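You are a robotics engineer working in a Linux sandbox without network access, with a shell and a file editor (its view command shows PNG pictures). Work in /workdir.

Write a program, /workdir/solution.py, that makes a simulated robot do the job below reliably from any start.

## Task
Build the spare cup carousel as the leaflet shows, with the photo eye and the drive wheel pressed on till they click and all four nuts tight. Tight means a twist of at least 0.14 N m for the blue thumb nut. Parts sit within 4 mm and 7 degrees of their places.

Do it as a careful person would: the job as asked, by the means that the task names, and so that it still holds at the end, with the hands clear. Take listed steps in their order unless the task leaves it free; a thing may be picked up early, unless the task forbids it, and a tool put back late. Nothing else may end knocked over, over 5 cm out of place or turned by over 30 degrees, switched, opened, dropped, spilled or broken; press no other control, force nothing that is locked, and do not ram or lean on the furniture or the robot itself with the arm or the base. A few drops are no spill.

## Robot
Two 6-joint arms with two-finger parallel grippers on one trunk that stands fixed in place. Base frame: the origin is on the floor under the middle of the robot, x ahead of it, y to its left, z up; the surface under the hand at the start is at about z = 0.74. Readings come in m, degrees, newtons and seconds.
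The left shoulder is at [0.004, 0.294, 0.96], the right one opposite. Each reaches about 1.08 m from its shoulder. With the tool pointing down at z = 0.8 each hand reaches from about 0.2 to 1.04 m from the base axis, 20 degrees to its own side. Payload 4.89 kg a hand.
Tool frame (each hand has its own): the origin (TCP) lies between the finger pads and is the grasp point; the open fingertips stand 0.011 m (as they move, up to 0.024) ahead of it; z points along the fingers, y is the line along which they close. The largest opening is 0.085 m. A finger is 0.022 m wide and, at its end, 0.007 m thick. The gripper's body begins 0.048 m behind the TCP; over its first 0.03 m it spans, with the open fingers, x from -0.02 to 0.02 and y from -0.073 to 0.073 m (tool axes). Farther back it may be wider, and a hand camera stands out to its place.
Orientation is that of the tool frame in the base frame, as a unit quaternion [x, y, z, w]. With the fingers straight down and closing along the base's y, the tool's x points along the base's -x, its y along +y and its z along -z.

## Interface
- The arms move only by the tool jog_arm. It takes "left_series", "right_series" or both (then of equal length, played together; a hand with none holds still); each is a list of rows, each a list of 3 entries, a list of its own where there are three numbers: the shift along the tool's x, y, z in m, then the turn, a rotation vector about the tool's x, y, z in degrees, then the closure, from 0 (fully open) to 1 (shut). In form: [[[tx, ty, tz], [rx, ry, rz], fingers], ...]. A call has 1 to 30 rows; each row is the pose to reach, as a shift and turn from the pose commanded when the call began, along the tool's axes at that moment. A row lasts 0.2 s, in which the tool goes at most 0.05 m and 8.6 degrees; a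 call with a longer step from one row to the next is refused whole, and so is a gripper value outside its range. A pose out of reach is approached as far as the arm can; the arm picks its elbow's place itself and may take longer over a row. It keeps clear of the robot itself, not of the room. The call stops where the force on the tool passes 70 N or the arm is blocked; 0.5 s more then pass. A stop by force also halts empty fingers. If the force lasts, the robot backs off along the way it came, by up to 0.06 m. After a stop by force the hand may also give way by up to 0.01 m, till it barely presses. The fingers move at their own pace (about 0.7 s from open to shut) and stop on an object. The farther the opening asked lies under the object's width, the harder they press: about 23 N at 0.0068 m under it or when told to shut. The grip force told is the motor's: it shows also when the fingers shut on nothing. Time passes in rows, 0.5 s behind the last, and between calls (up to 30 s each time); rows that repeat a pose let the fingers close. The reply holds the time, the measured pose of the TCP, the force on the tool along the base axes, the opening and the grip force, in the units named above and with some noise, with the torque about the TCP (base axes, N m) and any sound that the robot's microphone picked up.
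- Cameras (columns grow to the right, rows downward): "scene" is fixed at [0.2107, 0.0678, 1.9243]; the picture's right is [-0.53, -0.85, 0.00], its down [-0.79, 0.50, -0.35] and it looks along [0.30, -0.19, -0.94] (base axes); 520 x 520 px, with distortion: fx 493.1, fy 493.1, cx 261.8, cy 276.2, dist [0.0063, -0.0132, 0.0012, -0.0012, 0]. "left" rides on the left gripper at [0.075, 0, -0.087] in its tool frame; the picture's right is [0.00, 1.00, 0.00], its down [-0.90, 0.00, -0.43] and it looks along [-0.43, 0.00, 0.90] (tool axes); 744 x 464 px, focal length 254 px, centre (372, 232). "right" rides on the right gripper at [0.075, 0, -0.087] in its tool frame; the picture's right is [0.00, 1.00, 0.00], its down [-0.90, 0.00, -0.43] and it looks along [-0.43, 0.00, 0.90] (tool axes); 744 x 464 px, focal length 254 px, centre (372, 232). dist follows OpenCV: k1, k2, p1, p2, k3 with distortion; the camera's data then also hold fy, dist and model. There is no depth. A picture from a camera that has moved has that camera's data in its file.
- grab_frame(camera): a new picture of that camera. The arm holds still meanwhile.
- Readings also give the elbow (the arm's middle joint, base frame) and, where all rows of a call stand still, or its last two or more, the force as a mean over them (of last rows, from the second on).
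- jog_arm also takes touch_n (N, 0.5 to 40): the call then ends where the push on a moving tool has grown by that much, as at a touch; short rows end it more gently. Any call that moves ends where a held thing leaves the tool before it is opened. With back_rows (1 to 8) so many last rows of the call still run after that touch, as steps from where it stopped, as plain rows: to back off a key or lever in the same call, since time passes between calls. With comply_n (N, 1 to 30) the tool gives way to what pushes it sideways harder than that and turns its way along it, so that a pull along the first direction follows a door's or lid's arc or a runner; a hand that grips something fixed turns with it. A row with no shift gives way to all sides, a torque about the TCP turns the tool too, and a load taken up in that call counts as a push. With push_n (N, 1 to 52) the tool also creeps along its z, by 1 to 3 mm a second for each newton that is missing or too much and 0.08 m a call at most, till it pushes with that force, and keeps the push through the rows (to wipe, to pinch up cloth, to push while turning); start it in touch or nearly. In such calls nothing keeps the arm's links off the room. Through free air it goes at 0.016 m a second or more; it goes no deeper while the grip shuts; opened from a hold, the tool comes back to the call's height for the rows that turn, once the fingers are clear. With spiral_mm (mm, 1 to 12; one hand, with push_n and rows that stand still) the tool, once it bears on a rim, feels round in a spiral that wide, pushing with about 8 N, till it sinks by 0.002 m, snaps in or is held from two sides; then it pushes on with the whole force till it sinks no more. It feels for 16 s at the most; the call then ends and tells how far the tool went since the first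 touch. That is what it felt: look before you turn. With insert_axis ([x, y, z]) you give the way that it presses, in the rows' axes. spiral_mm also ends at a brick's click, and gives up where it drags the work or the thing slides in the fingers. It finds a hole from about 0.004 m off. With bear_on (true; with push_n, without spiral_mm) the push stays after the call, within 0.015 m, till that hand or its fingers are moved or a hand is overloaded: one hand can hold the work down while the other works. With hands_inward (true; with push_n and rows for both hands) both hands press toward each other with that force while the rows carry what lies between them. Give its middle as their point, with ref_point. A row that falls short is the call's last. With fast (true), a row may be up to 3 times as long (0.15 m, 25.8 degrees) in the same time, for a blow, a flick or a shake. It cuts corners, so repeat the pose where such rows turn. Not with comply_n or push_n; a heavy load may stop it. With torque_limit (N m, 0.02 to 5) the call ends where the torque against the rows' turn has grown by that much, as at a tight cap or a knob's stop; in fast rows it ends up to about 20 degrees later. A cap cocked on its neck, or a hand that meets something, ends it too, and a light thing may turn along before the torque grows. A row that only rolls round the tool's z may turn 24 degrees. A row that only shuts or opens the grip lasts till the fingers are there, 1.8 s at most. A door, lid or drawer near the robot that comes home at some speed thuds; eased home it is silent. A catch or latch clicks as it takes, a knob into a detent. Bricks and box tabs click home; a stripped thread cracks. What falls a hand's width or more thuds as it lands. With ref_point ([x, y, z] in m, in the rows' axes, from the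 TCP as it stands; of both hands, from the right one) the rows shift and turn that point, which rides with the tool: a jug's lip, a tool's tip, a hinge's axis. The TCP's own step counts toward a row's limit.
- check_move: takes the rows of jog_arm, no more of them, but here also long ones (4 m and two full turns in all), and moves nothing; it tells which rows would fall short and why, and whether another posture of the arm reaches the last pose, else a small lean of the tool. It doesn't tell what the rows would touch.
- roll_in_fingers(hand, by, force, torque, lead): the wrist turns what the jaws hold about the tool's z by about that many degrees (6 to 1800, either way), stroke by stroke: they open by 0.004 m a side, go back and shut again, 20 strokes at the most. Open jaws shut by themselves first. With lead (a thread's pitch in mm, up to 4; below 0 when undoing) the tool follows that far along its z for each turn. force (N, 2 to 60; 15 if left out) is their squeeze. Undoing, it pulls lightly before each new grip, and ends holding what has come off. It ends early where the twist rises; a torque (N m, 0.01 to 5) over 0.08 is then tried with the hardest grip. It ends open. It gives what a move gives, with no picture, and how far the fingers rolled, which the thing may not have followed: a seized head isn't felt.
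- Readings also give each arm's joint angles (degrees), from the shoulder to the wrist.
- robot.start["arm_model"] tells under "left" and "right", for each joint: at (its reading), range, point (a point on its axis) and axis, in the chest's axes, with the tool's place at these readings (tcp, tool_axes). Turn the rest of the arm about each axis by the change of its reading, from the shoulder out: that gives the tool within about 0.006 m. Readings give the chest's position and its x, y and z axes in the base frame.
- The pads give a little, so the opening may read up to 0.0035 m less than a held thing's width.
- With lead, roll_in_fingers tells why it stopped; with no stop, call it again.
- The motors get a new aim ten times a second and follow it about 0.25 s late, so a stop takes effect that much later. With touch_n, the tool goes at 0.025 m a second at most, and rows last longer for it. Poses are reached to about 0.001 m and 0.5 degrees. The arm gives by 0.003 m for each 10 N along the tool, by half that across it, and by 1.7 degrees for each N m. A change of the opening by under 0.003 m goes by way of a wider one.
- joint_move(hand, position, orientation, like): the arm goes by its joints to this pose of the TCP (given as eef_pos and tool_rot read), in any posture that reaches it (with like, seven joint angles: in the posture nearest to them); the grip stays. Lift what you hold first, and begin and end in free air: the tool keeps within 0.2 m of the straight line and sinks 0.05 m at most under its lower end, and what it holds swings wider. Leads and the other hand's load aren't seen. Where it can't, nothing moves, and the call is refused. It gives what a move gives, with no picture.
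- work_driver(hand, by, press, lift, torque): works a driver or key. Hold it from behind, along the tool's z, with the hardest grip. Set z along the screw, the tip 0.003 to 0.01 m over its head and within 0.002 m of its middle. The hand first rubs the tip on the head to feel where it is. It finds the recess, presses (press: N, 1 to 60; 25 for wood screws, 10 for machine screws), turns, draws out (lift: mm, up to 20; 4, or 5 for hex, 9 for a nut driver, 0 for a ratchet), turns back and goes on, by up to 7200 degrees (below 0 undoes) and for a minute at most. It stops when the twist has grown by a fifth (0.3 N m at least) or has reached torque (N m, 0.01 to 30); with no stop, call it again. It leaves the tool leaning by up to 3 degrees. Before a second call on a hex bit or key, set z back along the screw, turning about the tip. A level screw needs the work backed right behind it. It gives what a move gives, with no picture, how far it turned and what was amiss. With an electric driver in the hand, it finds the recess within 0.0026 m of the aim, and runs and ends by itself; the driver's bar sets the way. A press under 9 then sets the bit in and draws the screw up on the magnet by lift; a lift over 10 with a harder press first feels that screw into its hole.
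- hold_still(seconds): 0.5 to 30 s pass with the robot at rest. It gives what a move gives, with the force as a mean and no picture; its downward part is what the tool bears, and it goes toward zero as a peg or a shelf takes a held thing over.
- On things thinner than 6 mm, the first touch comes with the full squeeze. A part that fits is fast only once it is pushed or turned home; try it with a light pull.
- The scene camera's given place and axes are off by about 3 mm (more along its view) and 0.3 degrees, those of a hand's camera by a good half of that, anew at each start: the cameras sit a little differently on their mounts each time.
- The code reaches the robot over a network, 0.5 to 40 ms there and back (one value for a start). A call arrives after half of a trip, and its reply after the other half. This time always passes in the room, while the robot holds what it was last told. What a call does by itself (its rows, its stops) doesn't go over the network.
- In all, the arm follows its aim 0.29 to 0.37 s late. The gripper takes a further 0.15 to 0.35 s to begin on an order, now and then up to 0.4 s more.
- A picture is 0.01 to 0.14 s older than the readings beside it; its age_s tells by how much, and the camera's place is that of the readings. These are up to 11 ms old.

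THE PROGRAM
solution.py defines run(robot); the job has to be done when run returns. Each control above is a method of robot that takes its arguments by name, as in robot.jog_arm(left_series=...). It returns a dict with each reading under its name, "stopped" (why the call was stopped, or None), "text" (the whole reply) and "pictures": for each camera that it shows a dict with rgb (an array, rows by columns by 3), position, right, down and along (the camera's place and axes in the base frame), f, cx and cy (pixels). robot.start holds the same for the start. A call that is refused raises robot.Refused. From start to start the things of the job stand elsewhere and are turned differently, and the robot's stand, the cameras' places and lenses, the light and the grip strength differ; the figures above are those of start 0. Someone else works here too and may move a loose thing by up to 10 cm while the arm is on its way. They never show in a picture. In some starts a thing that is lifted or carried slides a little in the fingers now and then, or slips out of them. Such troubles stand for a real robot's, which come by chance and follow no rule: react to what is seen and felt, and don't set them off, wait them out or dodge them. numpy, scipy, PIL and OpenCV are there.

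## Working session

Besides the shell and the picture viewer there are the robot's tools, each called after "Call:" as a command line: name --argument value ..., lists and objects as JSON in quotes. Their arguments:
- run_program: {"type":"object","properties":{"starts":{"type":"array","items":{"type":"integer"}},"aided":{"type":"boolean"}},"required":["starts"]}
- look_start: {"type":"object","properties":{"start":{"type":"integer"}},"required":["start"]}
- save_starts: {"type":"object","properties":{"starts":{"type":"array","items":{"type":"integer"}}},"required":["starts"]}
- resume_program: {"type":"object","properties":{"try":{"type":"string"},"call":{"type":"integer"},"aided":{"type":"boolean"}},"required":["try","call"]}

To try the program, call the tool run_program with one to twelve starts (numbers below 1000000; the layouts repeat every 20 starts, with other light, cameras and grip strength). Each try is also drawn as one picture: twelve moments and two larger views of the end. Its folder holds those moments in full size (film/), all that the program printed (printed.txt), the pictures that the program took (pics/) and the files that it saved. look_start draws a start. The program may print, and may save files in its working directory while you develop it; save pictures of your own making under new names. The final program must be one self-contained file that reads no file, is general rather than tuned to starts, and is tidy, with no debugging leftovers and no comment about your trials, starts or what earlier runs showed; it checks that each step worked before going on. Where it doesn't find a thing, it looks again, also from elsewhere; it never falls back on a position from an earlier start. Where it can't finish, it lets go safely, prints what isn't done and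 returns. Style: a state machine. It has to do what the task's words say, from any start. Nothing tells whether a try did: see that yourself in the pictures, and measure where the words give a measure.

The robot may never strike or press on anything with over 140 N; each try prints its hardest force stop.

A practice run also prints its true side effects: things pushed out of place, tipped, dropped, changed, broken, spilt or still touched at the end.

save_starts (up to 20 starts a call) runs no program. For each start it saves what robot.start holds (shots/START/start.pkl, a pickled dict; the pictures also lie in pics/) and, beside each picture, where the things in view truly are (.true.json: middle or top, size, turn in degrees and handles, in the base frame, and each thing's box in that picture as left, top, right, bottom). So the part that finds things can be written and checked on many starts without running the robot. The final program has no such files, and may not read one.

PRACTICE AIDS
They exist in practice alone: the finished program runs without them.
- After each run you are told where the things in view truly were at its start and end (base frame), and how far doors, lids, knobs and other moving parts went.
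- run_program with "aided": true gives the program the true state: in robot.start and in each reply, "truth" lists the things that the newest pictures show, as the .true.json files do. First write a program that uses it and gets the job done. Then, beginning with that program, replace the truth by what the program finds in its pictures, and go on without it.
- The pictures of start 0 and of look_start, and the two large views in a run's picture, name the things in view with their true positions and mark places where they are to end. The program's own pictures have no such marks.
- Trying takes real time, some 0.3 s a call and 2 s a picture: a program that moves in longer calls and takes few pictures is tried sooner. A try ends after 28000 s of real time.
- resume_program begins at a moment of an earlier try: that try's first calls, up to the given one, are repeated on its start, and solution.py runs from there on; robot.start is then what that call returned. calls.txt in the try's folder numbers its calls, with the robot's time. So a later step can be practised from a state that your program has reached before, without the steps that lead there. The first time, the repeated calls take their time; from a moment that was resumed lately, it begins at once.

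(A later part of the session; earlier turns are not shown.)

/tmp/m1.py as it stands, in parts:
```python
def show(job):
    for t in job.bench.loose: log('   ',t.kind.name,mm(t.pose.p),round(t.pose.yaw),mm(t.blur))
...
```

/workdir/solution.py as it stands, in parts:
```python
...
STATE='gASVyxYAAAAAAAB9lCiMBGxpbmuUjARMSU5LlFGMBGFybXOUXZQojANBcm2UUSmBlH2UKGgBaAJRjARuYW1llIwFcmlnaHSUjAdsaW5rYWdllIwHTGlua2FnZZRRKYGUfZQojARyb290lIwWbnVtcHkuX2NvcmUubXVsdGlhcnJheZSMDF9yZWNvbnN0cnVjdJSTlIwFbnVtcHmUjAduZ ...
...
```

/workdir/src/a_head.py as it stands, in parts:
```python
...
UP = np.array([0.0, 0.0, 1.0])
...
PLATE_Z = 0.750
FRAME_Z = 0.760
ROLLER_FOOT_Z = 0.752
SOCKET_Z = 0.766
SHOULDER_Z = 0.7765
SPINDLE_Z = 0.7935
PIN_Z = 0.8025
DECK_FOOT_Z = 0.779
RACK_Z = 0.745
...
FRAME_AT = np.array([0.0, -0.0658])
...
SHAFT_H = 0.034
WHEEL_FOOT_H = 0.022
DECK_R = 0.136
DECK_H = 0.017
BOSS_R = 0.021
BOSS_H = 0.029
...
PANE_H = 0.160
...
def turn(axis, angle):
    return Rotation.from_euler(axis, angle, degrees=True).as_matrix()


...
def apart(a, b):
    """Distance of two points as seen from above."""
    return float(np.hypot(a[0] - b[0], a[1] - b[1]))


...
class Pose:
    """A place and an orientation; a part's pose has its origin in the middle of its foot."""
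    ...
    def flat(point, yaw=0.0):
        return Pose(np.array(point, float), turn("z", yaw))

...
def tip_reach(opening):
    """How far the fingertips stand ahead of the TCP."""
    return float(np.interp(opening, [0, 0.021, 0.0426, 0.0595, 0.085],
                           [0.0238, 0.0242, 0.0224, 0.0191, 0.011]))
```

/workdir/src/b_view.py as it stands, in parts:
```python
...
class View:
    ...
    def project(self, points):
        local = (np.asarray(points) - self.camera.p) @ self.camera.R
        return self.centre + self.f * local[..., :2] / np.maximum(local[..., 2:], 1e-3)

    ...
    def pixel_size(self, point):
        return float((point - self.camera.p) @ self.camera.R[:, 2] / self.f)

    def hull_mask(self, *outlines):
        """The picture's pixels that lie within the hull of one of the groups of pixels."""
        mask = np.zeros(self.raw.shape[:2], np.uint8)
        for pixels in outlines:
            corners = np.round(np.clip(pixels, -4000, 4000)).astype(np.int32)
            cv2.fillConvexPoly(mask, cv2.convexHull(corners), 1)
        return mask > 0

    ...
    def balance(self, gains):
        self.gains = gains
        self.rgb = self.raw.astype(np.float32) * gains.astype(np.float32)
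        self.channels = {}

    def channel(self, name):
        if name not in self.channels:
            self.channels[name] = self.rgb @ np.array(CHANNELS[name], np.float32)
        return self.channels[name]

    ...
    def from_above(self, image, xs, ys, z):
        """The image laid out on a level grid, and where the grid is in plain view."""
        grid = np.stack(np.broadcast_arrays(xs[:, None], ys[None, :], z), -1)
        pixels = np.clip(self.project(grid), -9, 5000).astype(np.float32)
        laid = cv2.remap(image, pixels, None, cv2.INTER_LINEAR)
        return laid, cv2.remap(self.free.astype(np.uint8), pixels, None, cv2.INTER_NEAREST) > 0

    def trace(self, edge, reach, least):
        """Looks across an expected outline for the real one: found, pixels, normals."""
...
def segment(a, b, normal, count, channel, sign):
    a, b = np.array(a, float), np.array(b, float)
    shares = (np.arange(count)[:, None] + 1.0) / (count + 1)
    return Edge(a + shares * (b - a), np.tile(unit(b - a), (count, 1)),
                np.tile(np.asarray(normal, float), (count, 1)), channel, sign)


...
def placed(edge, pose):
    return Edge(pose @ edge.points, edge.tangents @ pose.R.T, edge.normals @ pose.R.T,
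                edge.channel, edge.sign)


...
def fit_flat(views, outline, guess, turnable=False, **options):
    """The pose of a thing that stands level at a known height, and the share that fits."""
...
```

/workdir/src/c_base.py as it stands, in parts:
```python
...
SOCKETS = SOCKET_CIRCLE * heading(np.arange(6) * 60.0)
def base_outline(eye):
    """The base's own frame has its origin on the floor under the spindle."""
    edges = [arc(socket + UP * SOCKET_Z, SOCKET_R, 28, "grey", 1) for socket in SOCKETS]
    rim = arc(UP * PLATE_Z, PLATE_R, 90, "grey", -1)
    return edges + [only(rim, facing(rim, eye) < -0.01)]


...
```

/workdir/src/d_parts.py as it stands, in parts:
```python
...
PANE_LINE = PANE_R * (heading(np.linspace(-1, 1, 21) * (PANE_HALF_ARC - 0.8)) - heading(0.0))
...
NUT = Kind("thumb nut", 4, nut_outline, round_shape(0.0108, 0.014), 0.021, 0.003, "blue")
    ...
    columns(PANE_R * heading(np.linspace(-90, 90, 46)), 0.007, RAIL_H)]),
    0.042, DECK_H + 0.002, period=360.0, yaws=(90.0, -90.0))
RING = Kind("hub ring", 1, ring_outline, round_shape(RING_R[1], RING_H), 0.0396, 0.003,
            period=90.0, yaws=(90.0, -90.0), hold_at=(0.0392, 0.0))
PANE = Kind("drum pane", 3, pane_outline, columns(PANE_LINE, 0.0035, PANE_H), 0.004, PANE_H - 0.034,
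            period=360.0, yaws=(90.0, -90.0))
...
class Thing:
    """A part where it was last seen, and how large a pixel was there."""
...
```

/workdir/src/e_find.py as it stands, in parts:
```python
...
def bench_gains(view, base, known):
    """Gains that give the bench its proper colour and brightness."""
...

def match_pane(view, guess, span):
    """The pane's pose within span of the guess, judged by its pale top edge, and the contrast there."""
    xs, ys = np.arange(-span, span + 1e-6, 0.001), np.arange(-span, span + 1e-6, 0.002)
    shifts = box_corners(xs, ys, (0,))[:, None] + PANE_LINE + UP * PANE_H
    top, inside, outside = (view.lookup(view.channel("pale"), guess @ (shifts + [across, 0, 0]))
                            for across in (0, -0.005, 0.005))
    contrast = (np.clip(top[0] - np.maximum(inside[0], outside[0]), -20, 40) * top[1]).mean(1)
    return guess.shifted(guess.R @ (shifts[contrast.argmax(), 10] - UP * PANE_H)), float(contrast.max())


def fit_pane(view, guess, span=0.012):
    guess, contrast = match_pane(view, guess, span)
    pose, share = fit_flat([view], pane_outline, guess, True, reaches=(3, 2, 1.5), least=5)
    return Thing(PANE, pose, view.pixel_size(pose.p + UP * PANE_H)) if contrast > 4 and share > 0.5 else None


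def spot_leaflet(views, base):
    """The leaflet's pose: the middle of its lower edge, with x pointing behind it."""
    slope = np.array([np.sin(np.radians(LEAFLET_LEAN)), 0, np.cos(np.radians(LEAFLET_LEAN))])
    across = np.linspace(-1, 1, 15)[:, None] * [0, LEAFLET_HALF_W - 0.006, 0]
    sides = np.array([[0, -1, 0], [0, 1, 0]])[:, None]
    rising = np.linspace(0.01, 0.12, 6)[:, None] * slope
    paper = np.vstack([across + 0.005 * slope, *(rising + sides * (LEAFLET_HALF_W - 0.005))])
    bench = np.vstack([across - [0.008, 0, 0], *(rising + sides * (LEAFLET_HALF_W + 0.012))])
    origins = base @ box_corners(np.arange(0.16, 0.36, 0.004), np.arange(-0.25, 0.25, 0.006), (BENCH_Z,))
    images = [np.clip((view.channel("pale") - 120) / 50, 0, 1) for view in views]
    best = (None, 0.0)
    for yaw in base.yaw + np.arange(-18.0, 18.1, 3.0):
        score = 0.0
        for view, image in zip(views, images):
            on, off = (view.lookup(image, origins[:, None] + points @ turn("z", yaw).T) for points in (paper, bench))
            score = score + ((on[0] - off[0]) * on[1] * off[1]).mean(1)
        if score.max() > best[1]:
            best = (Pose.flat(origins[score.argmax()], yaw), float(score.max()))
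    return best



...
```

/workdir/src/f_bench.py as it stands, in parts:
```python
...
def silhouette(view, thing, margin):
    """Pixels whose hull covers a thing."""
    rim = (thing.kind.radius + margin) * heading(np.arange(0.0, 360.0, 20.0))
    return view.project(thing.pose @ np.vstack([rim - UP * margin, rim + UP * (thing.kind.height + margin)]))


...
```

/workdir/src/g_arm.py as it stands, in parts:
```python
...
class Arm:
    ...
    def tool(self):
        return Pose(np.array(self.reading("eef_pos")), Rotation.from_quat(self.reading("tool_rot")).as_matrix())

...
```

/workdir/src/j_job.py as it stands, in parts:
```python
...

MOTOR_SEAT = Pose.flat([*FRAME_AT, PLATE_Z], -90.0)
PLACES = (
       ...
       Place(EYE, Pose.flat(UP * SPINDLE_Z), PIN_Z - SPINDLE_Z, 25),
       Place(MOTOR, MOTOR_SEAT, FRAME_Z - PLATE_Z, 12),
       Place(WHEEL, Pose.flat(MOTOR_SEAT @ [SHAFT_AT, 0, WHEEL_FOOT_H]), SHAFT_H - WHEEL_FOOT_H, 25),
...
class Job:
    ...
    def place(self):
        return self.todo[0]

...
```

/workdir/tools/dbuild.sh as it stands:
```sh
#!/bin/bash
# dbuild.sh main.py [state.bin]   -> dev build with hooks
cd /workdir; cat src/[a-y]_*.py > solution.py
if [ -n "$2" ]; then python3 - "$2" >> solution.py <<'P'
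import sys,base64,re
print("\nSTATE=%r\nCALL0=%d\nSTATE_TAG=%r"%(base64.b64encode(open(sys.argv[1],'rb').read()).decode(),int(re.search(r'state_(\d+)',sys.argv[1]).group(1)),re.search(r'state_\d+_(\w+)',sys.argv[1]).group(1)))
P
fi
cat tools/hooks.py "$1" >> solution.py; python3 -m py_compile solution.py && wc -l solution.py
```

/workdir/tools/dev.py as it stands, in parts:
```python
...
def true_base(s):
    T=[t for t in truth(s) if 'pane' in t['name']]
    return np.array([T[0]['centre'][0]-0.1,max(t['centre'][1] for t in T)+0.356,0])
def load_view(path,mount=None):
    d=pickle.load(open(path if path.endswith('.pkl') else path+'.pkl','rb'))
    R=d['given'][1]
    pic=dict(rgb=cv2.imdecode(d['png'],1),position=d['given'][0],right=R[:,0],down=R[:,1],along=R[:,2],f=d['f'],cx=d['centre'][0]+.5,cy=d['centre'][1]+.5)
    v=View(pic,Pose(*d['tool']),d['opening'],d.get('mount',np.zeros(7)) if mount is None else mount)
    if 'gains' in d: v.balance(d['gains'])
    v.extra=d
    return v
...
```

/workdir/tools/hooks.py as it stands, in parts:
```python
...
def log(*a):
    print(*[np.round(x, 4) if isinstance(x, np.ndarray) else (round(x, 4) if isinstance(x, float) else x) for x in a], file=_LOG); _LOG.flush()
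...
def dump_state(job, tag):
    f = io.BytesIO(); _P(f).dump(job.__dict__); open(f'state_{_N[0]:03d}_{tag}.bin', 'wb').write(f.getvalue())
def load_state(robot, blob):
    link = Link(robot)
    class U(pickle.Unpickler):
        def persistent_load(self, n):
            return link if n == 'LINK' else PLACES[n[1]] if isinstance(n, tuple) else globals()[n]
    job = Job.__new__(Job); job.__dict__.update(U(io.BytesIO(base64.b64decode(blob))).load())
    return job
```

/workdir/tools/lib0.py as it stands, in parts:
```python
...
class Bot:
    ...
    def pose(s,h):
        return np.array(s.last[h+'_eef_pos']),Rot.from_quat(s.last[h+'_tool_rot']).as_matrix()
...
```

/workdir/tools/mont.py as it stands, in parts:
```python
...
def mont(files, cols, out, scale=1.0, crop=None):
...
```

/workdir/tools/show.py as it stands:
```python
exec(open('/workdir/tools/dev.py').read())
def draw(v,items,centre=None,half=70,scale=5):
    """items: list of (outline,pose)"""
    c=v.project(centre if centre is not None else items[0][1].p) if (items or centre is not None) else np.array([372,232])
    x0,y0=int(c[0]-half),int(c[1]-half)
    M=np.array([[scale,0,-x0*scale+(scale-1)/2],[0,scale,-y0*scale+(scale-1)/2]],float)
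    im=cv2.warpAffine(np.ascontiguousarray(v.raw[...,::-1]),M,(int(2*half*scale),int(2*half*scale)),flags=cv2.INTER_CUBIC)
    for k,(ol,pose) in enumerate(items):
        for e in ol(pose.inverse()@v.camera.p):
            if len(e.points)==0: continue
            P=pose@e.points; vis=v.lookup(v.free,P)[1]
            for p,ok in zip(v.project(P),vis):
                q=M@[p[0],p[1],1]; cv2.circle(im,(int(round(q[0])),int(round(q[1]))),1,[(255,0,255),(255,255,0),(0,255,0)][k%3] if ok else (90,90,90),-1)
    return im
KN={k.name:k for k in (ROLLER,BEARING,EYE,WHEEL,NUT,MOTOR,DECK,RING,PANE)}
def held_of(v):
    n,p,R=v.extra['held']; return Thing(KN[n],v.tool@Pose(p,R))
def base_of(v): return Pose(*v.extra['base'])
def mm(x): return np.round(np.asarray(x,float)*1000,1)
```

View /workdir/runs/009_start7/film.png

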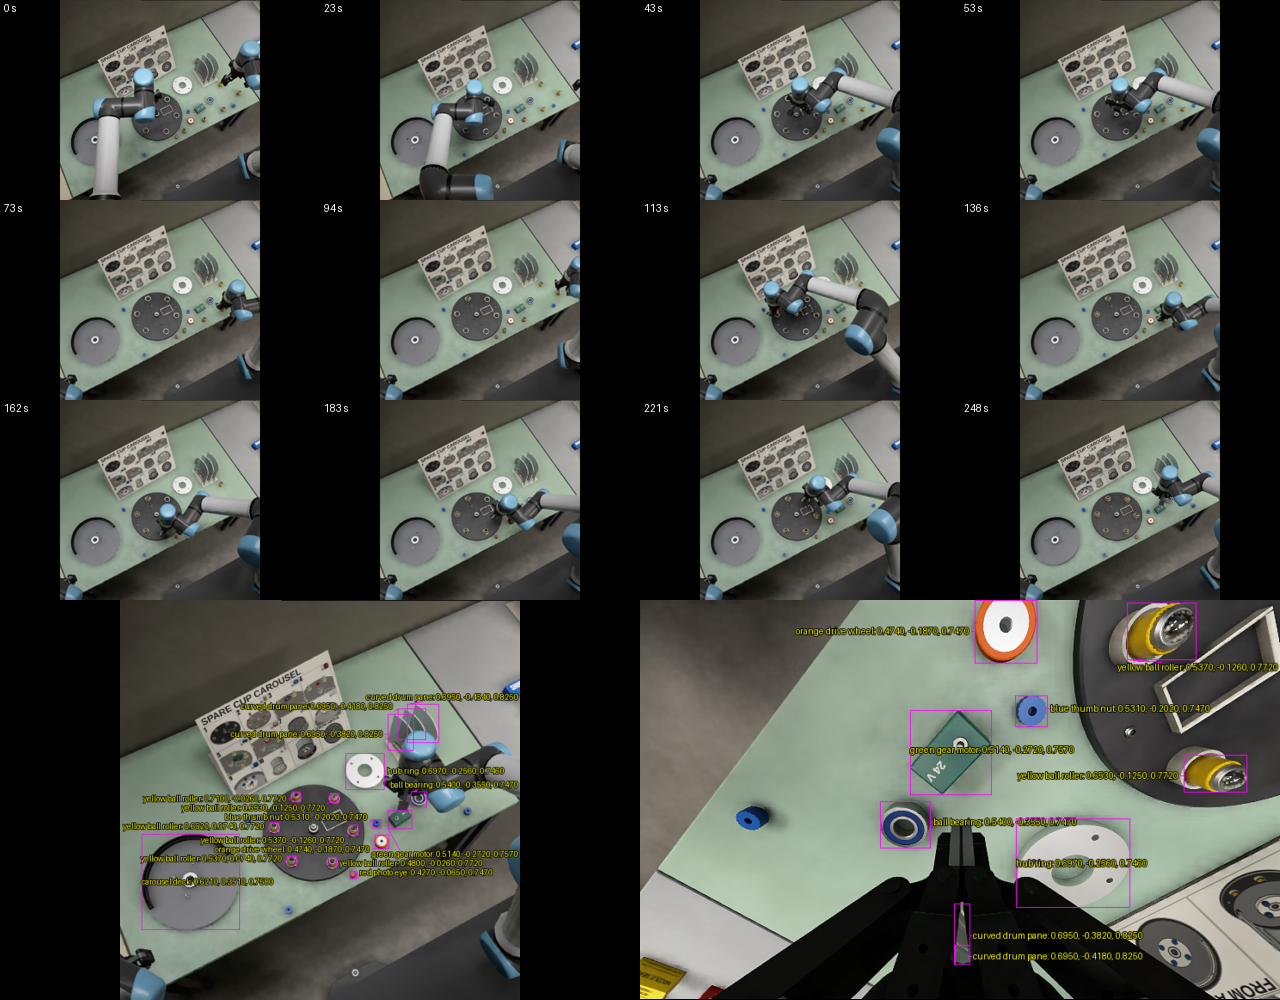

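```bash
cd /workdir; cat > /tmp/t7.py <<'E'
exec(open('/workdir/tools/show.py').read())
R='runs/009_start7/'
for f in sorted(glob.glob(R+'v*.pkl')):
    v=load_view(f); half=v.opening/2; tip=tip_reach(v.opening)
    out=[]
    for side in(-1,1):
        row=[]
        for y,nm in ((half,-1),(half+0.0065,1)):
            e=segment([0.011,side*y,tip-0.012],[0.011,side*y,tip-0.001],[0,side*nm,0],8,'grey',0)
            E=placed(e,v.tool); fo,vis,px,nr=v.trace(E,5,5); d=(px-v.project(E.points))[:,0]*v.pixel_size(E.points[4])*1000
            row.append(np.median(d).round(2))
        out.append(row)
    print(f[-8:-4],round(v.opening,4),out,'held' if v.extra['held'] else '')
v=load_view(R+'v109'); h=held_of(v).pose
ims=[]
for n in (109,129,139):
    v=load_view(R+'v%03d'%n); half=v.opening/2; tip=tip_reach(v.opening)
    ol=lambda eye:[segment([0.011,s*y,tip-0.03],[0.011,s*y,tip],[0,1,0],12,'grey',0) for s in(-1,1) for y in (half,half+0.0065)]
    v.free[:]=True
    it=[(ol,v.tool)]+([(roller_outline,held_of(v).pose)] if v.extra['held'] else [(bearing_outline,Pose.flat([.5326,-.357,.74]))])
    ims.append(draw(v,it,v.tool@[0,0,0.03],60 if n<139 else 120,4 if n<139 else 2))
mont(ims,3,'view/a.png')
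E
python3 /tmp/t7.py
```

```text
v073 0.0422 [[np.float64(0.46), np.float64(-0.58)], [np.float64(-1.72), np.float64(-0.65)]] 
v080 0.0237 [[np.float64(-1.68), np.float64(-0.23)], [np.float64(0.07), np.float64(-1.25)]] held
v086 0.042 [[np.float64(-0.49), np.float64(-1.23)], [np.float64(-1.75), np.float64(-0.58)]] 
v089 0.042 [[np.float64(0.15), np.float64(-1.0)], [np.float64(0.58), np.float64(-0.54)]] 
v095 0.0237 [[np.float64(-1.79), np.float64(-0.37)], [np.float64(-0.16), np.float64(-1.33)]] held
v100 0.0425 [[np.float64(-2.15), np.float64(-0.86)], [np.float64(0.63), np.float64(-0.54)]] 
v103 0.0425 [[np.float64(0.76), np.float64(-0.32)], [np.float64(-1.59), np.float64(-0.88)]] 
v109 0.0241 [[np.float64(-1.39), np.float64(0.03)], [np.float64(-0.04), np.float64(-1.31)]] held
v115 0.0425 [[np.float64(-2.35), np.float64(-0.95)], [np.float64(0.54), np.float64(1.02)]] 
v119 0.0425 [[np.float64(-0.14), np.float64(1.2)], [np.float64(-0.27), np.float64(0.72)]] 
v129 0.0236 [[np.float64(-1.88), np.float64(-0.42)], [np.float64(-0.06), np.float64(-1.33)]] held
v136 0.0425 [[np.float64(0.28), np.float64(-0.75)], [np.float64(0.41), np.float64(-0.78)]] 
v139 0.065 [[np.float64(0.81), np.float64(0.49)], [np.float64(-1.23), np.float64(-0.56)]] 
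```

View /workdir/view/a.png

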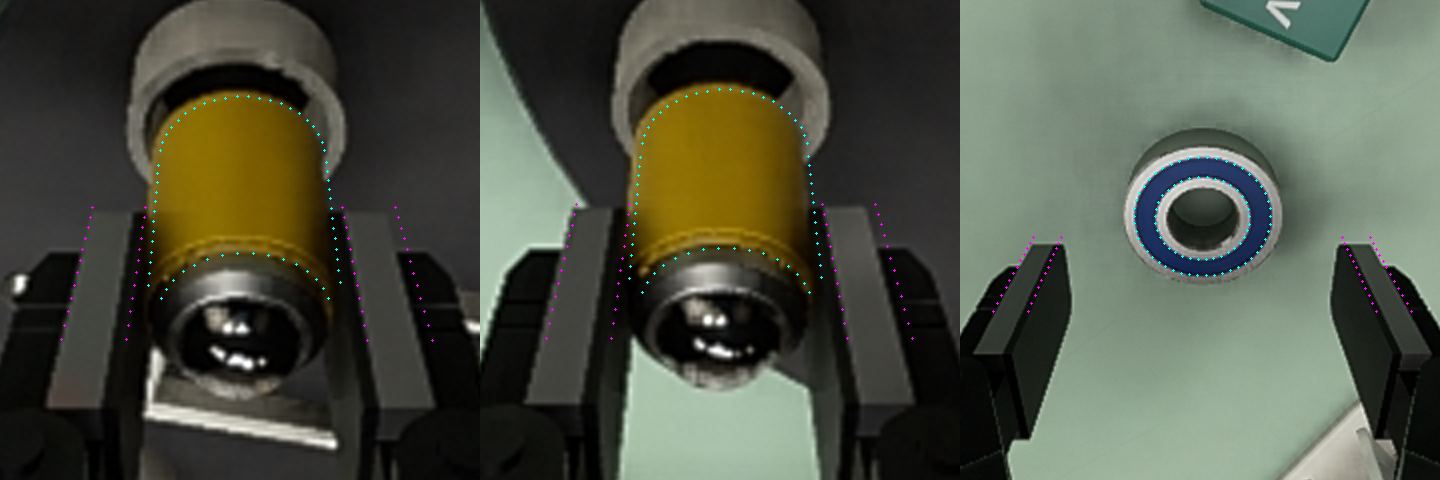

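```bash
cd /workdir; cat > /tmp/t8.py <<'E'
exec(open('/workdir/tools/show.py').read())
for R,ns in (('runs/008_start7/',(40,66)),('runs/009_start7/',(80,95,109,129))):
  for n in ns:
    v=load_view(R+'v%03d'%n); b=base_of(v); h=held_of(v)
    v.free&=~v.hull_mask(silhouette(v,h,0.001))
    q,sh=fit_flat([v],base_outline,b,True,least=12,reaches=(4,2.5,1.5))
    k=np.argmin([apart(b@s,h.pose.p) for s in SOCKETS])
    ol=lambda eye:[base_outline(eye)[k]]
    q1,sh1=fit_flat([v],ol,b,False,least=12,reaches=(4,2.5,1.5))
    print(n,k,'all',mm(q@SOCKETS[k]-b@SOCKETS[k]),round(sh,2),round(q.yaw-b.yaw,2),'one',mm(q1.p-b.p),round(sh1,2))
E
python3 /tmp/t8.py
```

```text
40 0 all [ 0.3 -0.2  0. ] 0.97 -0.01 one [ 0.6 -0.2  0. ] 0.81
66 1 all [ 0.5 -0.1  0. ] 0.88 -0.03 one [0.7 0.  0. ] 0.73
80 2 all [0.6 0.  0. ] 0.94 -0.04 one [0.7 0.2 0. ] 0.94
95 3 all [0.5 0.4 0. ] 0.88 -0.0 one [-0.1  0.   0. ] 0.0
109 4 all [0.1 0.3 0. ] 0.73 0.01 one [0.  0.1 0. ] 0.63
129 5 all [-0.1 -0.1  0. ] 0.75 -0.05 one [ 0.  -0.1  0. ] 0.68
```

```bash
cd /workdir; cat > /tmp/m2.py <<'E'
import traceback
def run(robot):
    job=load_state(robot,STATE); B=job.bench
    state=job.choose; fails=0
    try:
        while job.todo and job.place.kind is not NUT and fails<4:
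            if state==job.choose: dump_state(job,'choose'); log('=====',job.place.kind.name)
            log('--',state.__name__)
            try: state=state()
            except Failure as f:
                log('FAIL',f); fails+=1; arm=job.arm
                if arm.load and arm.opening<0.002:
                    B.loose.append(job.thing); arm.load=None; state=job.choose
                else: break
        dump_state(job,'choose')
    except Exception: log(traceback.format_exc()); print('crash')
E
tools/dbuild.sh /tmp/m2.py runs/009_start7/state_136_choose.bin
```

```text
1412 solution.py
```

Call:
resume_program --try "009_start7" --call 136

```text
start 7: the program ran to its end; ended at 422 s after 110 calls; force stops 0; side effects: none; picture: runs/010_start7/film.png
truly, at the start (base frame, m): yellow ball roller middle [0.438, -0.123, 0.76], turned -127.0 degrees; yellow ball roller middle [0.591, -0.468, 0.76], turned -122.0 degrees; yellow ball roller middle [0.442, -0.258, 0.76], turned 102.0 degrees; yellow ball roller middle [0.445, -0.392, 0.76], turned 169.0 degrees; yellow ball roller middle [0.8, -0.418, 0.76], turned 19.0 degrees; yellow ball roller middle [0.489, -0.535, 0.76], turned -68.0 degrees; ball bearing middle [0.532, -0.356, 0.747], turned 101.0 degrees; green gear motor middle [0.514, -0.272, 0.757], turned -83.0 degrees; carousel deck middle [0.621, 0.351, 0.758], turned -80.0 degrees; hub ring middle [0.697, -0.256, 0.746], turned 78.0 degrees; curved drum pane middle [0.695, -0.382, 0.825], turned 0.0 degrees; curved drum pane middle [0.695, -0.418, 0.825], turned 0.0 degrees; curved drum pane middle [0.695, -0.454, 0.825], turned 0.0 degrees; red photo eye middle [0.427, -0.065, 0.747], turned -5.0 degrees; orange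 drive wheel middle [0.474, -0.187, 0.747], turned 59.0 degrees; blue thumb nut middle [0.531, -0.202, 0.747], turned -98.0 degrees
truly, at the end (base frame, m): yellow ball roller middle [0.438, -0.123, 0.76], turned -127.0 degrees; yellow ball roller middle [0.591, -0.468, 0.76], turned -122.0 degrees; yellow ball roller middle [0.45, -0.294, 0.752], turned 13.0 degrees; yellow ball roller middle [0.8, -0.418, 0.76], turned 19.0 degrees; carousel deck middle [0.595, -0.026, 0.796], turned -90.0 degrees; hub ring middle [0.595, -0.026, 0.801], turned -180.0 degrees; curved drum pane middle [0.695, -0.382, 0.825], turned 0.0 degrees; curved drum pane middle [0.695, -0.418, 0.825], turned 0.0 degrees; curved drum pane middle [0.695, -0.454, 0.825], turned 0.0 degrees; red photo eye middle [0.595, -0.026, 0.801], turned 11.0 degrees; blue thumb nut middle [0.531, -0.202, 0.747], turned -98.0 degrees; blue thumb nut middle [0.437, -0.464, 0.747], turned 127.0 degrees; blue thumb nut middle [0.421, 0.143, 0.747], turned 19.0 degrees; carousel leaflet middle [0.9, -0.066, 0.873], turned -85.0 degrees
```

```bash
cd /workdir; cat runs/010_start7/log.txt | cut -c1-400 | sed 's/insert_axis[^}]*//'; diff <(head -136 runs/009_start7/calls.txt) <(head -136 runs/010_start7/calls.txt) | head -8
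```

```text
===== bearing
-- choose
-- approach
  #137 238s jog_ r n2  p[ 465.1 -455.9  816.3] F[-0.1  0.4  0.5] T[ 0.   -0.02  0.02] w65.3 g0 
  #138 241s jog_ r n13  p[ 532.5 -357.6  795.4] F[ 0.3  0.5 -0.3] T[-0.02  0.02 -0.03] w65.3 g0 
  #139 PIC right
-- grasp
  #140 242s jog_ r n2  p[ 531.7 -356.9  781.7] F[-0.1 -0.7  0.7] T[ 0.02 -0.03  0.04] w65.3 g0 
  #141 244s jog_ r n4 {'touch_n': 5} p[ 532.4 -356.2  764.2] F[0.5 0.1 0.4] T[-0.04  0.    0.02] w65.3 g0 
  #142 245s jog_ r n2  p[ 532.  -356.4  763.1] F[0.8 0.  0.2] T[-0.01  0.02  0.01] w65.3 g0 
  #143 246s jog_ r n2  p[ 532.1 -356.3  764.1] F[-0.1 -0.6  0.3] T[-0.04  0.03  0.01] w65.3 g0 
  #144 248s jog_ r n2  p[ 533.2 -356.5  764.4] F[-0.7  0.6  0.3] T[ 0.01 -0.02  0.  ] w46.7 g43 
-- carry
  #145 253s jog_ r n21  p[593.9 -27.2 834.2] F[-0.1 -0.3 -0.7] T[ 0.02 -0.01 -0.01] w46.7 g43 
  #146 PIC right
held [ 0.8 -0.9  0.5] 1.0
-- insert
  #147 254s jog_ r n2  p[595.5 -26.1 830. ] F[-0.6  0.7 -1.2] T[ 0.03 -0.01  0.04] w46.7 g44 
  #148 255s jog_ r n2  p[594.6 -25.5 830.4] F[-0.3  0.7 -1.5] T[ 0.02 -0.02  0.  ] w46.7 g43 
  #149 258s jog_ r n11 {'touch_n': 4} p[595.4 -25.7 802.3] F[-0.3  0.3  0. ] T[0.02 0.   0.  ] w46.7 g43 stopped in row 11 (right hand): TOUCH
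touch [0.3 0.1 1.2]
-- release
  #150 259s jog_ r n2  p[595.4 -25.7 802.3] F[ 0.9  0.2 -1.3] T[ 0.02 -0.03  0.01] w65.3 g0 
  #151 260s jog_ r n4  p[594.3 -25.7 833.6] F[-0.7  0.4 -0.7] T[-0.02  0.01  0.01] w65.3 g0 
  #152 PIC right
===== photo eye
-- choose
-- approach
  #153 262s jog_ r n2  p[594.3 -25.7 833.9] F[ 0.5  0.5 -0.1] T[ 0.    0.02 -0.01] w37.1 g0 
  #154 265s jog_ r n12  p[425.6 -66.8 797.3] F[-0.6  0.2 -0.9] T[ 0.   -0.01  0.02] w37.1 g0 
  #155 PIC right
-- grasp
  #156 266s jog_ r n2  p[428.5 -67.1 783.7] F[ 0.1  0.1 -0.7] T[ 0.01 -0.02  0.  ] w37.1 g0 
  #157 267s jog_ r n2  p[426.4 -66.  783.7] F[-0.4  0.1  0.3] T[ 0.   -0.02  0.  ] w37.1 g0 
  #158 268s jog_ r n2  p[427.4 -66.4 783.8] F[ 0.   0.3 -0.5] T[0.   0.02 0.02] w37.1 g0 
  #159 270s jog_ r n4 {'touch_n': 5} p[428.  -65.4 767.5] F[-0.2  0.4  0.7] T[ 0.   -0.02 -0.01] w37.1 g0 
  #160 271s jog_ r n2  p[427.1 -67.1 765.7] F[ 0.2 -0.2 -0.2] T[ 0.01  0.   -0.02] w37.1 g0 
  #161 272s jog_ r n2  p[426.6 -65.7 766.8] F[ 0.9  0.  -1.2] T[ 0.06  0.01 -0.01] w37.1 g0 
  #162 273s jog_ r n2  p[426.6 -65.7 766.9] F[ 0.2  0.  -0.5] T[-0.01 -0.01  0.  ] w18.9 g43 
-- carry
  #163 277s jog_ r n14  p[595.3 -28.1 838.1] F[ 0.3  0.6 -0.1] T[-0.02 -0.02  0.02] w18.9 g43 
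  #164 PIC right
held [ 0.8 -1.   0. ] 0.8269
-- insert
  #165 278s jog_ r n3  p[594.1 -25.5 831.9] F[ 0.3  0.1 -0.8] T[0.03 0.03 0.  ] w18.9 g44 
  #166 279s jog_ r n2  p[594.9 -26.  832.8] F[-0.5 -0.2 -0.3] T[ 0.   -0.01 -0.02] w18.9 g44 
  #167 281s jog_ r n5 {'touch_n': 4} p[594.5 -25.9 821.1] F[ 0.6 -0.1 -1.9] T[0.03 0.03 0.01] w18.9 g43 heard: snap | stopped in row 5 (right hand): TOUCH
touch [-0.4 -0.4  0.8]
-- release
  #168 282s jog_ r n2  p[595.2 -24.9 821.9] F[ 0.1 -1.1  1. ] T[-0.01  0.01 -0.01] w36.4 g0 
  #169 284s jog_ r n4  p[594.8 -24.9 852. ] F[-0.6  0.4 -0.5] T[0.02 0.01 0.03] w36.4 g0 
  #170 PIC right
===== gear motor
-- choose
-- approach
  #171 285s jog_ r n2  p[594.8 -24.8 852.1] F[ 0.4 -0.4 -0.4] T[-0.02 -0.03  0.04] w54.6 g0 
  #172 289s jog_ r n15  p[ 514.1 -273.3  817.3] F[ 0.6 -0.8  0.2] T[-0.03  0.04  0.  ] w54.6 g0 
  #173 PIC right
-- grasp
  #174 290s jog_ r n2  p[ 514.5 -273.3  802.2] F[ 0.8  0.4 -0.4] T[ 0.    0.02 -0.01] w54.6 g0 
  #175 292s jog_ r n6 {'touch_n': 5} p[ 514.9 -273.5  774.6] F[-0.3  0.2 -0.1] T[ 0.   -0.02 -0.01] w54.6 g0 
  #176 293s jog_ r n2  p[ 514.9 -273.4  774.4] F[ 0.1 -0.2  0.2] T[0.02 0.03 0.03] w36.0 g44 
-- carry
  #177 295s jog_ r n16  p[ 517.8 -264.6  847.2] F[-0.5  0.4 -0.2] T[-0.03  0.03 -0.02] w0.0 g35 stopped in row 7 (right hand): the held thing left the tool; the commanded pose is now the measured one
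FAIL the right arm was stopped on its way: stopped in row 7 (right hand): the held thing left the tool; the commanded pose is now the measured one
===== gear motor
-- choose
-- approach
  #178 297s jog_ r n2  p[ 517.5 -265.4  847.4] F[0.7 0.  0.6] T[-0.05 -0.02 -0.03] w54.5 g0 
  #179 299s jog_ r n6  p[ 514.3 -274.1  817.6] F[-0.2  0.1 -0.4] T[0.   0.   0.01] w54.5 g0 
  #180 PIC right
-- grasp
  #181 300s jog_ r n2  p[ 514.4 -273.6  802. ] F[ 0.2 -0.3  0.3] T[ 0.03  0.01 -0.01] w54.5 g0 
  #182 301s jog_ r n2  p[ 514.7 -273.4  803.2] F[ 0.4 -0.3  0. ] T[0.01 0.03 0.01] w54.5 g0 
  #183 302s jog_ r n2  p[ 514.9 -272.8  803. ] F[ 0.2 -0.1  0.3] T[ 0.03 -0.03 -0.05] w54.5 g0 
  #184 304s jog_ r n6 {'touch_n': 5} p[ 514.4 -273.7  774.2] F[0.6 0.3 0.5] T[0.02 0.01 0.03] w54.5 g0 
  #185 305s jog_ r n2  p[ 514.6 -273.3  775.2] F[-0.1 -0.7  0. ] T[0.01 0.   0.01] w54.5 g0 
  #186 306s jog_ r n2  p[ 514.7 -273.2  774.1] F[ 0.4 -0.2 -0.3] T[-0.04 -0.03  0.  ] w54.5 g0 
  #187 308s jog_ r n2  p[ 514.7 -273.2  774.3] F[ 0.7 -0.5  0.7] T[ 0.02  0.01 -0.03] w36.1 g43 
-- carry
  #188 311s jog_ r n16  p[594.7 -91.4 801. ] F[-0.2 -0.3 -2.1] T[ 0.   -0.03  0.  ] w36.1 g43 
  #189 PIC right
held [-0.6  0.3 -0. ] 0.6364
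-- insert
  #190 312s jog_ r n2  p[594.7 -92.9 797.4] F[-0.2  0.1 -1.1] T[ 0.   -0.01  0.01] w36.1 g43 
  #191 314s jog_ r n6 {'touch_n': 4} p[595.9 -93.3 786.4] F[-0.4  0.3 -0.4] T[ 0.06 -0.03  0.02] w36.1 g43 stopped in row 6 (right hand): TOUCH
touch [ 0.3 -0.3  2.3]
  #192 332s jog_ r n3 {'push_n': 12, 'spiral_mm': 3, '} p[595.1 -92.3 786.8] F[ 4.6  1.7 -0.6] T[ 0.04 -0.1   0.12] w36.1 g43 the right tool went since the first touch: [-0.0004, 0.0011, 0.0003]
pushed [-0.5  0.4  2.7]
-- release
  #193 333s jog_ r n2  p[593.9 -92.8 785.6] F[-0.2  0.4 -0.4] T[-0.03  0.    0.  ] w54.1 g0 
  #194 334s jog_ r n5  p[594.1 -92.4 828.5] F[ 0.8 -0.5 -0.6] T[0.02 0.02 0.  ] w54.1 g0 
  #195 PIC right
===== drive wheel
-- choose
-- approach
  #196 336s jog_ r n2  p[594.1 -92.3 828.6] F[ 0.  -0.3  0.6] T[ 0.    0.   -0.01] w58.0 g0 
  #197 340s jog_ r n18  p[ 473.7 -188.8  797.3] F[-0.3  0.5  0.5] T[-0.03 -0.01 -0.03] w58.0 g0 
  #198 PIC right
-- grasp
  #199 342s jog_ r n3  p[ 474.3 -187.5  782.1] F[-0.3 -0.6 -0.2] T[ 0.01 -0.01 -0.01] w58.0 g0 
  #200 343s jog_ r n4 {'touch_n': 5} p[ 474.5 -187.7  765.7] F[-0.1  0.  -0.6] T[ 0.01  0.03 -0.03] w58.0 g0 
  #201 345s jog_ r n2  p[ 474.4 -187.7  766. ] F[-0.5  0.9  0.7] T[-0.03  0.    0.02] w40.0 g44 
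-- carry
  #202 351s jog_ r n25  p[595.3 -78.7 816.6] F[-0.5  0.   0.3] T[ 0.01 -0.02 -0.01] w40.0 g43 
  #203 PIC right
held [ 1.4  0.2 -0. ] 0.961
-- insert
  #204 352s jog_ r n2  p[595.6 -78.5 813. ] F[0.  0.2 0.3] T[-0.04  0.    0.03] w40.0 g44 
  #205 353s jog_ r n2  p[595.  -77.3 812.8] F[ 0.  -0.1  0.5] T[ 0.   -0.01 -0.01] w40.0 g44 
  #206 354s jog_ r n6 {'touch_n': 4} p[595.  -77.5 809.7] F[ 0.  -1.1  0.2] T[-0.01 -0.02  0.01] w40.0 g43 stopped in row 3 (right hand): TOUCH
touch [-0.2  0.3 12. ]
  #207 357s jog_ r n3 {'push_n': 25, 'spiral_mm': 3, '} p[595.3 -77.8 801.8] F[-0.7 -1.4  1.8] T[-0.01 -0.04  0.  ] w40.0 g44 the right tool went since the first touch: [0.0, -0.0003, -0.0008] | heard: snap | stopped in row 3 (right hand): it sank and bears again, or is held from two sides; the commanded pose is now the
pushed [ 0.1 -0.   4.1]
-- release
  #208 358s jog_ r n2  p[595.3 -77.8 801.8] F[0.8 0.5 0.8] T[-0.01 -0.03  0.01] w57.5 g0 
  #209 360s jog_ r n4  p[595.9 -78.3 833.1] F[-0.2  0.1  0. ] T[-0.01  0.02  0.03] w57.5 g0 
  #210 PIC right
===== deck
-- choose
-- approach
  #211 366s jog_ r n30  p[ 400.5 -519.3 1050.5] F[0.8 0.1 0.7] T[0.02 0.04 0.  ] w57.5 g0 
  #212 367s jog_ r n1  p[ 400.2 -520.2 1050.6] F[0.3 1.3 0.7] T[ 0.01 -0.01  0.01] w57.5 g0 
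  #213 368s jog_ l n2  p[ 398.4  520.1 1050.7] F[-0.8 -0.2 -1. ] T[-0.01  0.    0.  ] w60.6 g0 
  #214 374s jog_ l n26  p[619.8 348.5 845.4] F[0.3 0.6 0. ] T[ 0.01  0.01 -0.05] w60.6 g0 
  #215 PIC left
-- grasp
  #216 376s jog_ l n5  p[622.  351.6 805.1] F[-0.3 -1.1 -0.3] T[0.   0.   0.01] w60.6 g0 
  #217 377s jog_ l n2  p[621.1 351.1 805.3] F[ 0.3 -0.1 -0.3] T[-0.03  0.02 -0.01] w60.6 g0 
  #218 378s jog_ l n2  p[621.  351.  805.4] F[ 0.3  0.1 -0.5] T[ 0.01  0.03 -0.02] w60.6 g0 
  #219 380s jog_ l n5 {'touch_n': 5} p[619.7 351.9 781.8] F[ 0.  -0.6 -0.6] T[-0.01  0.   -0.02] w60.6 g0 
  #220 380s jog_ l n2  p[621.4 351.1 782.2] F[-0.2 -0.1 -0.4] T[ 0.02 -0.01  0.02] w60.6 g0 
  #221 382s jog_ l n2  p[621.8 351.1 781.2] F[ 0.6 -0.7 -0.3] T[-0.01  0.01 -0.02] w60.6 g0 
  #222 384s jog_ l n2  p[621.4 351.  781.1] F[-0.1 -0.6  0.4] T[-0.01 -0.05  0.03] w43.9 g43 
-- carry
  #223 388s jog_ l n21  p[593.6 -26.2 856.1] F[ 0.6  1.2 -6.1] T[-0.01  0.1   0.01] w43.9 g43 
  #224 PIC left
held [-0.1 -0.  -0.6] 0.9333
-- insert
  #225 390s jog_ l n3  p[594.4 -24.9 850.4] F[-0.5 -0.2 -6.2] T[0.01 0.08 0.  ] w43.9 g44 
  #226 393s jog_ l n11 {'touch_n': 4} p[595.6 -25.3 818.8] F[-0.8 -0.8 -3.2] T[-0.03  0.11  0.01] w43.9 g44 
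touch [ 0.8  0.2 -0.8]
-- release
  #227 394s jog_ l n2  p[595.7 -25.3 817.8] F[-0.1 -0.7  0.7] T[0.02 0.03 0.  ] w60.5 g0 
  #228 396s jog_ l n7  p[596.2 -25.6 880.1] F[-0.9 -0.1 -0.7] T[0.03 0.02 0.03] w60.5 g0 
  #229 PIC left
===== hub ring
-- choose
-- approach
  #230 398s jog_ l n2  p[596.2 -25.7 880.1] F[-0.1  0.3  0.1] T[ 0.02 -0.04  0.02] w57.4 g0 
  #231 401s jog_ l n15  p[ 658.6 -247.6  819.6] F[ 0.5  0.3 -0.6] T[-0.03  0.01  0.01] w57.4 g0 
  #232 PIC left
-- grasp
  #233 403s jog_ l n4  p[ 658.6 -247.9  780.8] F[-0.4  0.7  0.6] T[-0.03  0.02  0.  ] w57.4 g0 
  #234 404s jog_ l n2  p[ 658.5 -247.9  780.7] F[ 0.6  0.2 -0.2] T[ 0.   -0.01  0.02] w57.4 g0 
  #235 405s jog_ l n2  p[ 658.6 -247.7  780.7] F[-0.7  0.3  0.5] T[ 0.05 -0.03  0.02] w57.4 g0 
  #236 406s jog_ l n4 {'touch_n': 5} p[ 658.2 -248.2  765.2] F[ 0.1 -0.2  0.7] T[-0.01  0.01 -0.02] w57.4 g0 
  #237 407s jog_ l n2  p[ 659.  -247.2  765.9] F[ 0.8  0.5 -0.1] T[-0.02  0.    0.  ] w57.4 g0 
  #238 408s jog_ l n2  p[ 659.2 -248.8  766.4] F[0.4 0.5 0.8] T[ 0.01  0.01 -0.02] w57.4 g0 
  #239 410s jog_ l n2  p[ 658.5 -248.4  765.8] F[-2.1  3.4  9.2] T[0.44 0.29 0.02] w38.9 g43 
-- carry
  #240 416s jog_ l n23  p[595.6 -64.6 848.3] F[ 0.3  0.6 -2.6] T[-0.13 -0.01 -0.01] w38.9 g43 
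  #241 PIC left
held [-0.4  0.5 -0. ] 0.973
-- insert
  #242 417s jog_ l n2  p[595.5 -64.7 845.2] F[ 0.6 -0.9 -2.7] T[-0.1   0.01 -0.01] w38.9 g43 
  #243 418s jog_ l n6 {'touch_n': 4} p[594.7 -65.1 829.8] F[ 0.4  0.  -1.7] T[-0.1  -0.03 -0.04] w38.9 g43 
touch [-0.4 -0.   7.3]
-- release
  #244 420s jog_ l n2  p[594.7 -65.1 829.8] F[ 0.   0.9 -0.7] T[0.03 0.01 0.05] w57.4 g0 
  #245 422s jog_ l n6  p[594.8 -65.7 883.7] F[-0.4 -0.3 -0.1] T[0.02 0.01 0.01] w57.4 g0 
  #246 PIC left
79,136c79,136
< 79 140.4 s jog_arm
< 80 140.4 s grab_frame
< 81 141.7 s jog_arm
< 82 142.7 s jog_arm
< 83 144.9 s jog_arm
< 84 146.3 s jog_arm
< 85 147.9 s jog_arm
```

```bash
cd /workdir; python3 - <<'E'
s=open('src/e_find.py').read()
a=s.index('def match_pane'); b=s.index('def spot_leaflet')
s=s[:a]+'''def fit_pane(view, guess):
    pose, share = fit_flat([view], pane_outline, guess, True, reaches=(3, 2, 1.5), least=5)
    return Thing(PANE, pose, view.pixel_size(pose.p + UP * PANE_H)) if share > 0.5 else None


def spot_panes(view, xs, ys, z, yaws):
    """The upright panes within a grid, with their feet at height z; their top edges are pale arcs."""
    step = xs[1] - xs[0]
    pale, seen = view.from_above(view.channel("pale"), xs, ys, z + PANE_H)
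    width = 2 * int(0.004 / step) + 1
    ridges = cv2.morphologyEx(pale, cv2.MORPH_TOPHAT, cv2.getStructuringElement(cv2.MORPH_ELLIPSE, (width, width)))
    ridges = np.clip(ridges / 20, 0, 1) * seen
    half = int(0.065 / step)
    scores = []
    for yaw in yaws:
        kernel = np.zeros((2 * half + 1, 2 * half + 1), np.float32)
        for across, weight in ((0.0, 1.0), (-0.006, -0.5), (0.006, -0.5)):
            cells = np.round((PANE_LINE + [across, 0, 0]) @ turn("z", yaw).T / step).astype(int) + half
            kernel[cells[:, 0], cells[:, 1]] = weight / len(cells)
        scores.append(cv2.filter2D(ridges, -1, kernel, borderType=cv2.BORDER_CONSTANT))
    best, turned = np.max(scores, 0), np.argmax(scores, 0)
    found = []
    for _ in range(PANE.count + 2):
        i, j = np.unravel_index(best.argmax(), best.shape)
        if best[i, j] < 0.45:
            break
        best[np.hypot((xs - xs[i])[:, None], (ys - ys[j])[None, :]) < 0.025] = 0
        found.append(fit_pane(view, Pose.flat([xs[i], ys[j], z], yaws[turned[i, j]])))
    return [pane for pane in found if pane]


'''+s[b:]
open('src/e_find.py','w').write(s)
s=open('src/a_head.py').read()
s=s.replace("ROLLER_FOOT_Z = 0.752","SEAT_Z = 0.752").replace("SHOULDER_Z = 0.7765","SHOULDER_Z = 0.7775").replace("SPINDLE_Z = 0.7935","SPINDLE_Z = 0.794").replace("DECK_FOOT_Z = 0.779","DECK_FOOT_Z = 0.778").replace("WHEEL_FOOT_H = 0.022","WHEEL_FOOT_H = 0.024").replace("BOSS_R = 0.021","BOSS_R = 0.0218")
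open('src/a_head.py','w').write(s)
s=open('src/d_parts.py').read()
s=s.replace("0.042, DECK_H + 0.002","0.044, DECK_H + 0.002").replace("0.0396, 0.003,","0.039, 0.003,")
open('src/d_parts.py','w').write(s)
s=open('src/j_job.py').read()
s=s.replace("ROLLER_FOOT_Z","SEAT_Z").replace("[*FRAME_AT, PLATE_Z]","[*FRAME_AT, SEAT_Z]").replace("FRAME_Z - PLATE_Z","FRAME_Z - SEAT_Z")
open('src/j_job.py','w').write(s)
E
cat > /tmp/t9.py <<'E'
exec(open('/workdir/tools/show.py').read())
ims=[]
for f,s in (('runs/007_start19/right_s0',19),('runs/007_start19/right_s1',19),('runs/008_start7/v012',7),('runs/008_start7/v014',7),('runs/008_start7/v003',7),('runs/008_start7/v018',7)):
    v=load_view(f); base=Pose.flat(true_base(s)); v.balance(bench_gains(v,base,None))
    t=time.time(); P=spot_panes(v,base.p[0]+np.arange(-0.2,0.45,0.0015),base.p[1]+np.arange(-0.6,0.6,0.0015),RACK_Z,np.arange(0,360,6.))
    print(f,round(time.time()-t,1),[(mm(p.pose.p-base.p)[:2].tolist(),round(p.pose.yaw,1)) for p in P])
    if len(ims)<4: ims.append(draw(v,[(pane_outline,p.pose) for p in P],base@[0.1,-0.4,0.905],120,3))
mont(ims,2,'view/a.png')
E
python3 /tmp/t9.py
```

```text
runs/007_start19/right_s0 1.5 [([89.5, -398.3], -94.9), ([86.6, -361.8], -96.1), ([85.6, -434.0], -96.7), ([112.5, -434.3], -84.6), ([112.9, -398.1], -84.3)]
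runs/007_start19/right_s1 1.3 [([98.6, -362.1], -90.4), ([98.7, -398.3], -90.4), ([71.7, -359.0], -102.7), ([98.8, -434.5], -90.5), ([73.8, -395.7], -101.8)]
runs/008_start7/v012 1.5 [([86.7, -398.9], -97.2), ([89.3, -363.0], -95.9), ([89.1, -435.4], -96.1), ([115.6, -435.4], -84.1), ([62.9, -357.4], -108.2)]
runs/008_start7/v014 1.2 [([102.4, -363.8], -89.4), ([102.4, -400.1], -89.4), ([114.2, -435.6], -84.0), ([130.3, -360.4], -76.6), ([77.6, -361.7], -100.5)]
runs/008_start7/v003 1.3 [([105.8, 19.8], -156.7)]
runs/008_start7/v018 1.3 []
```

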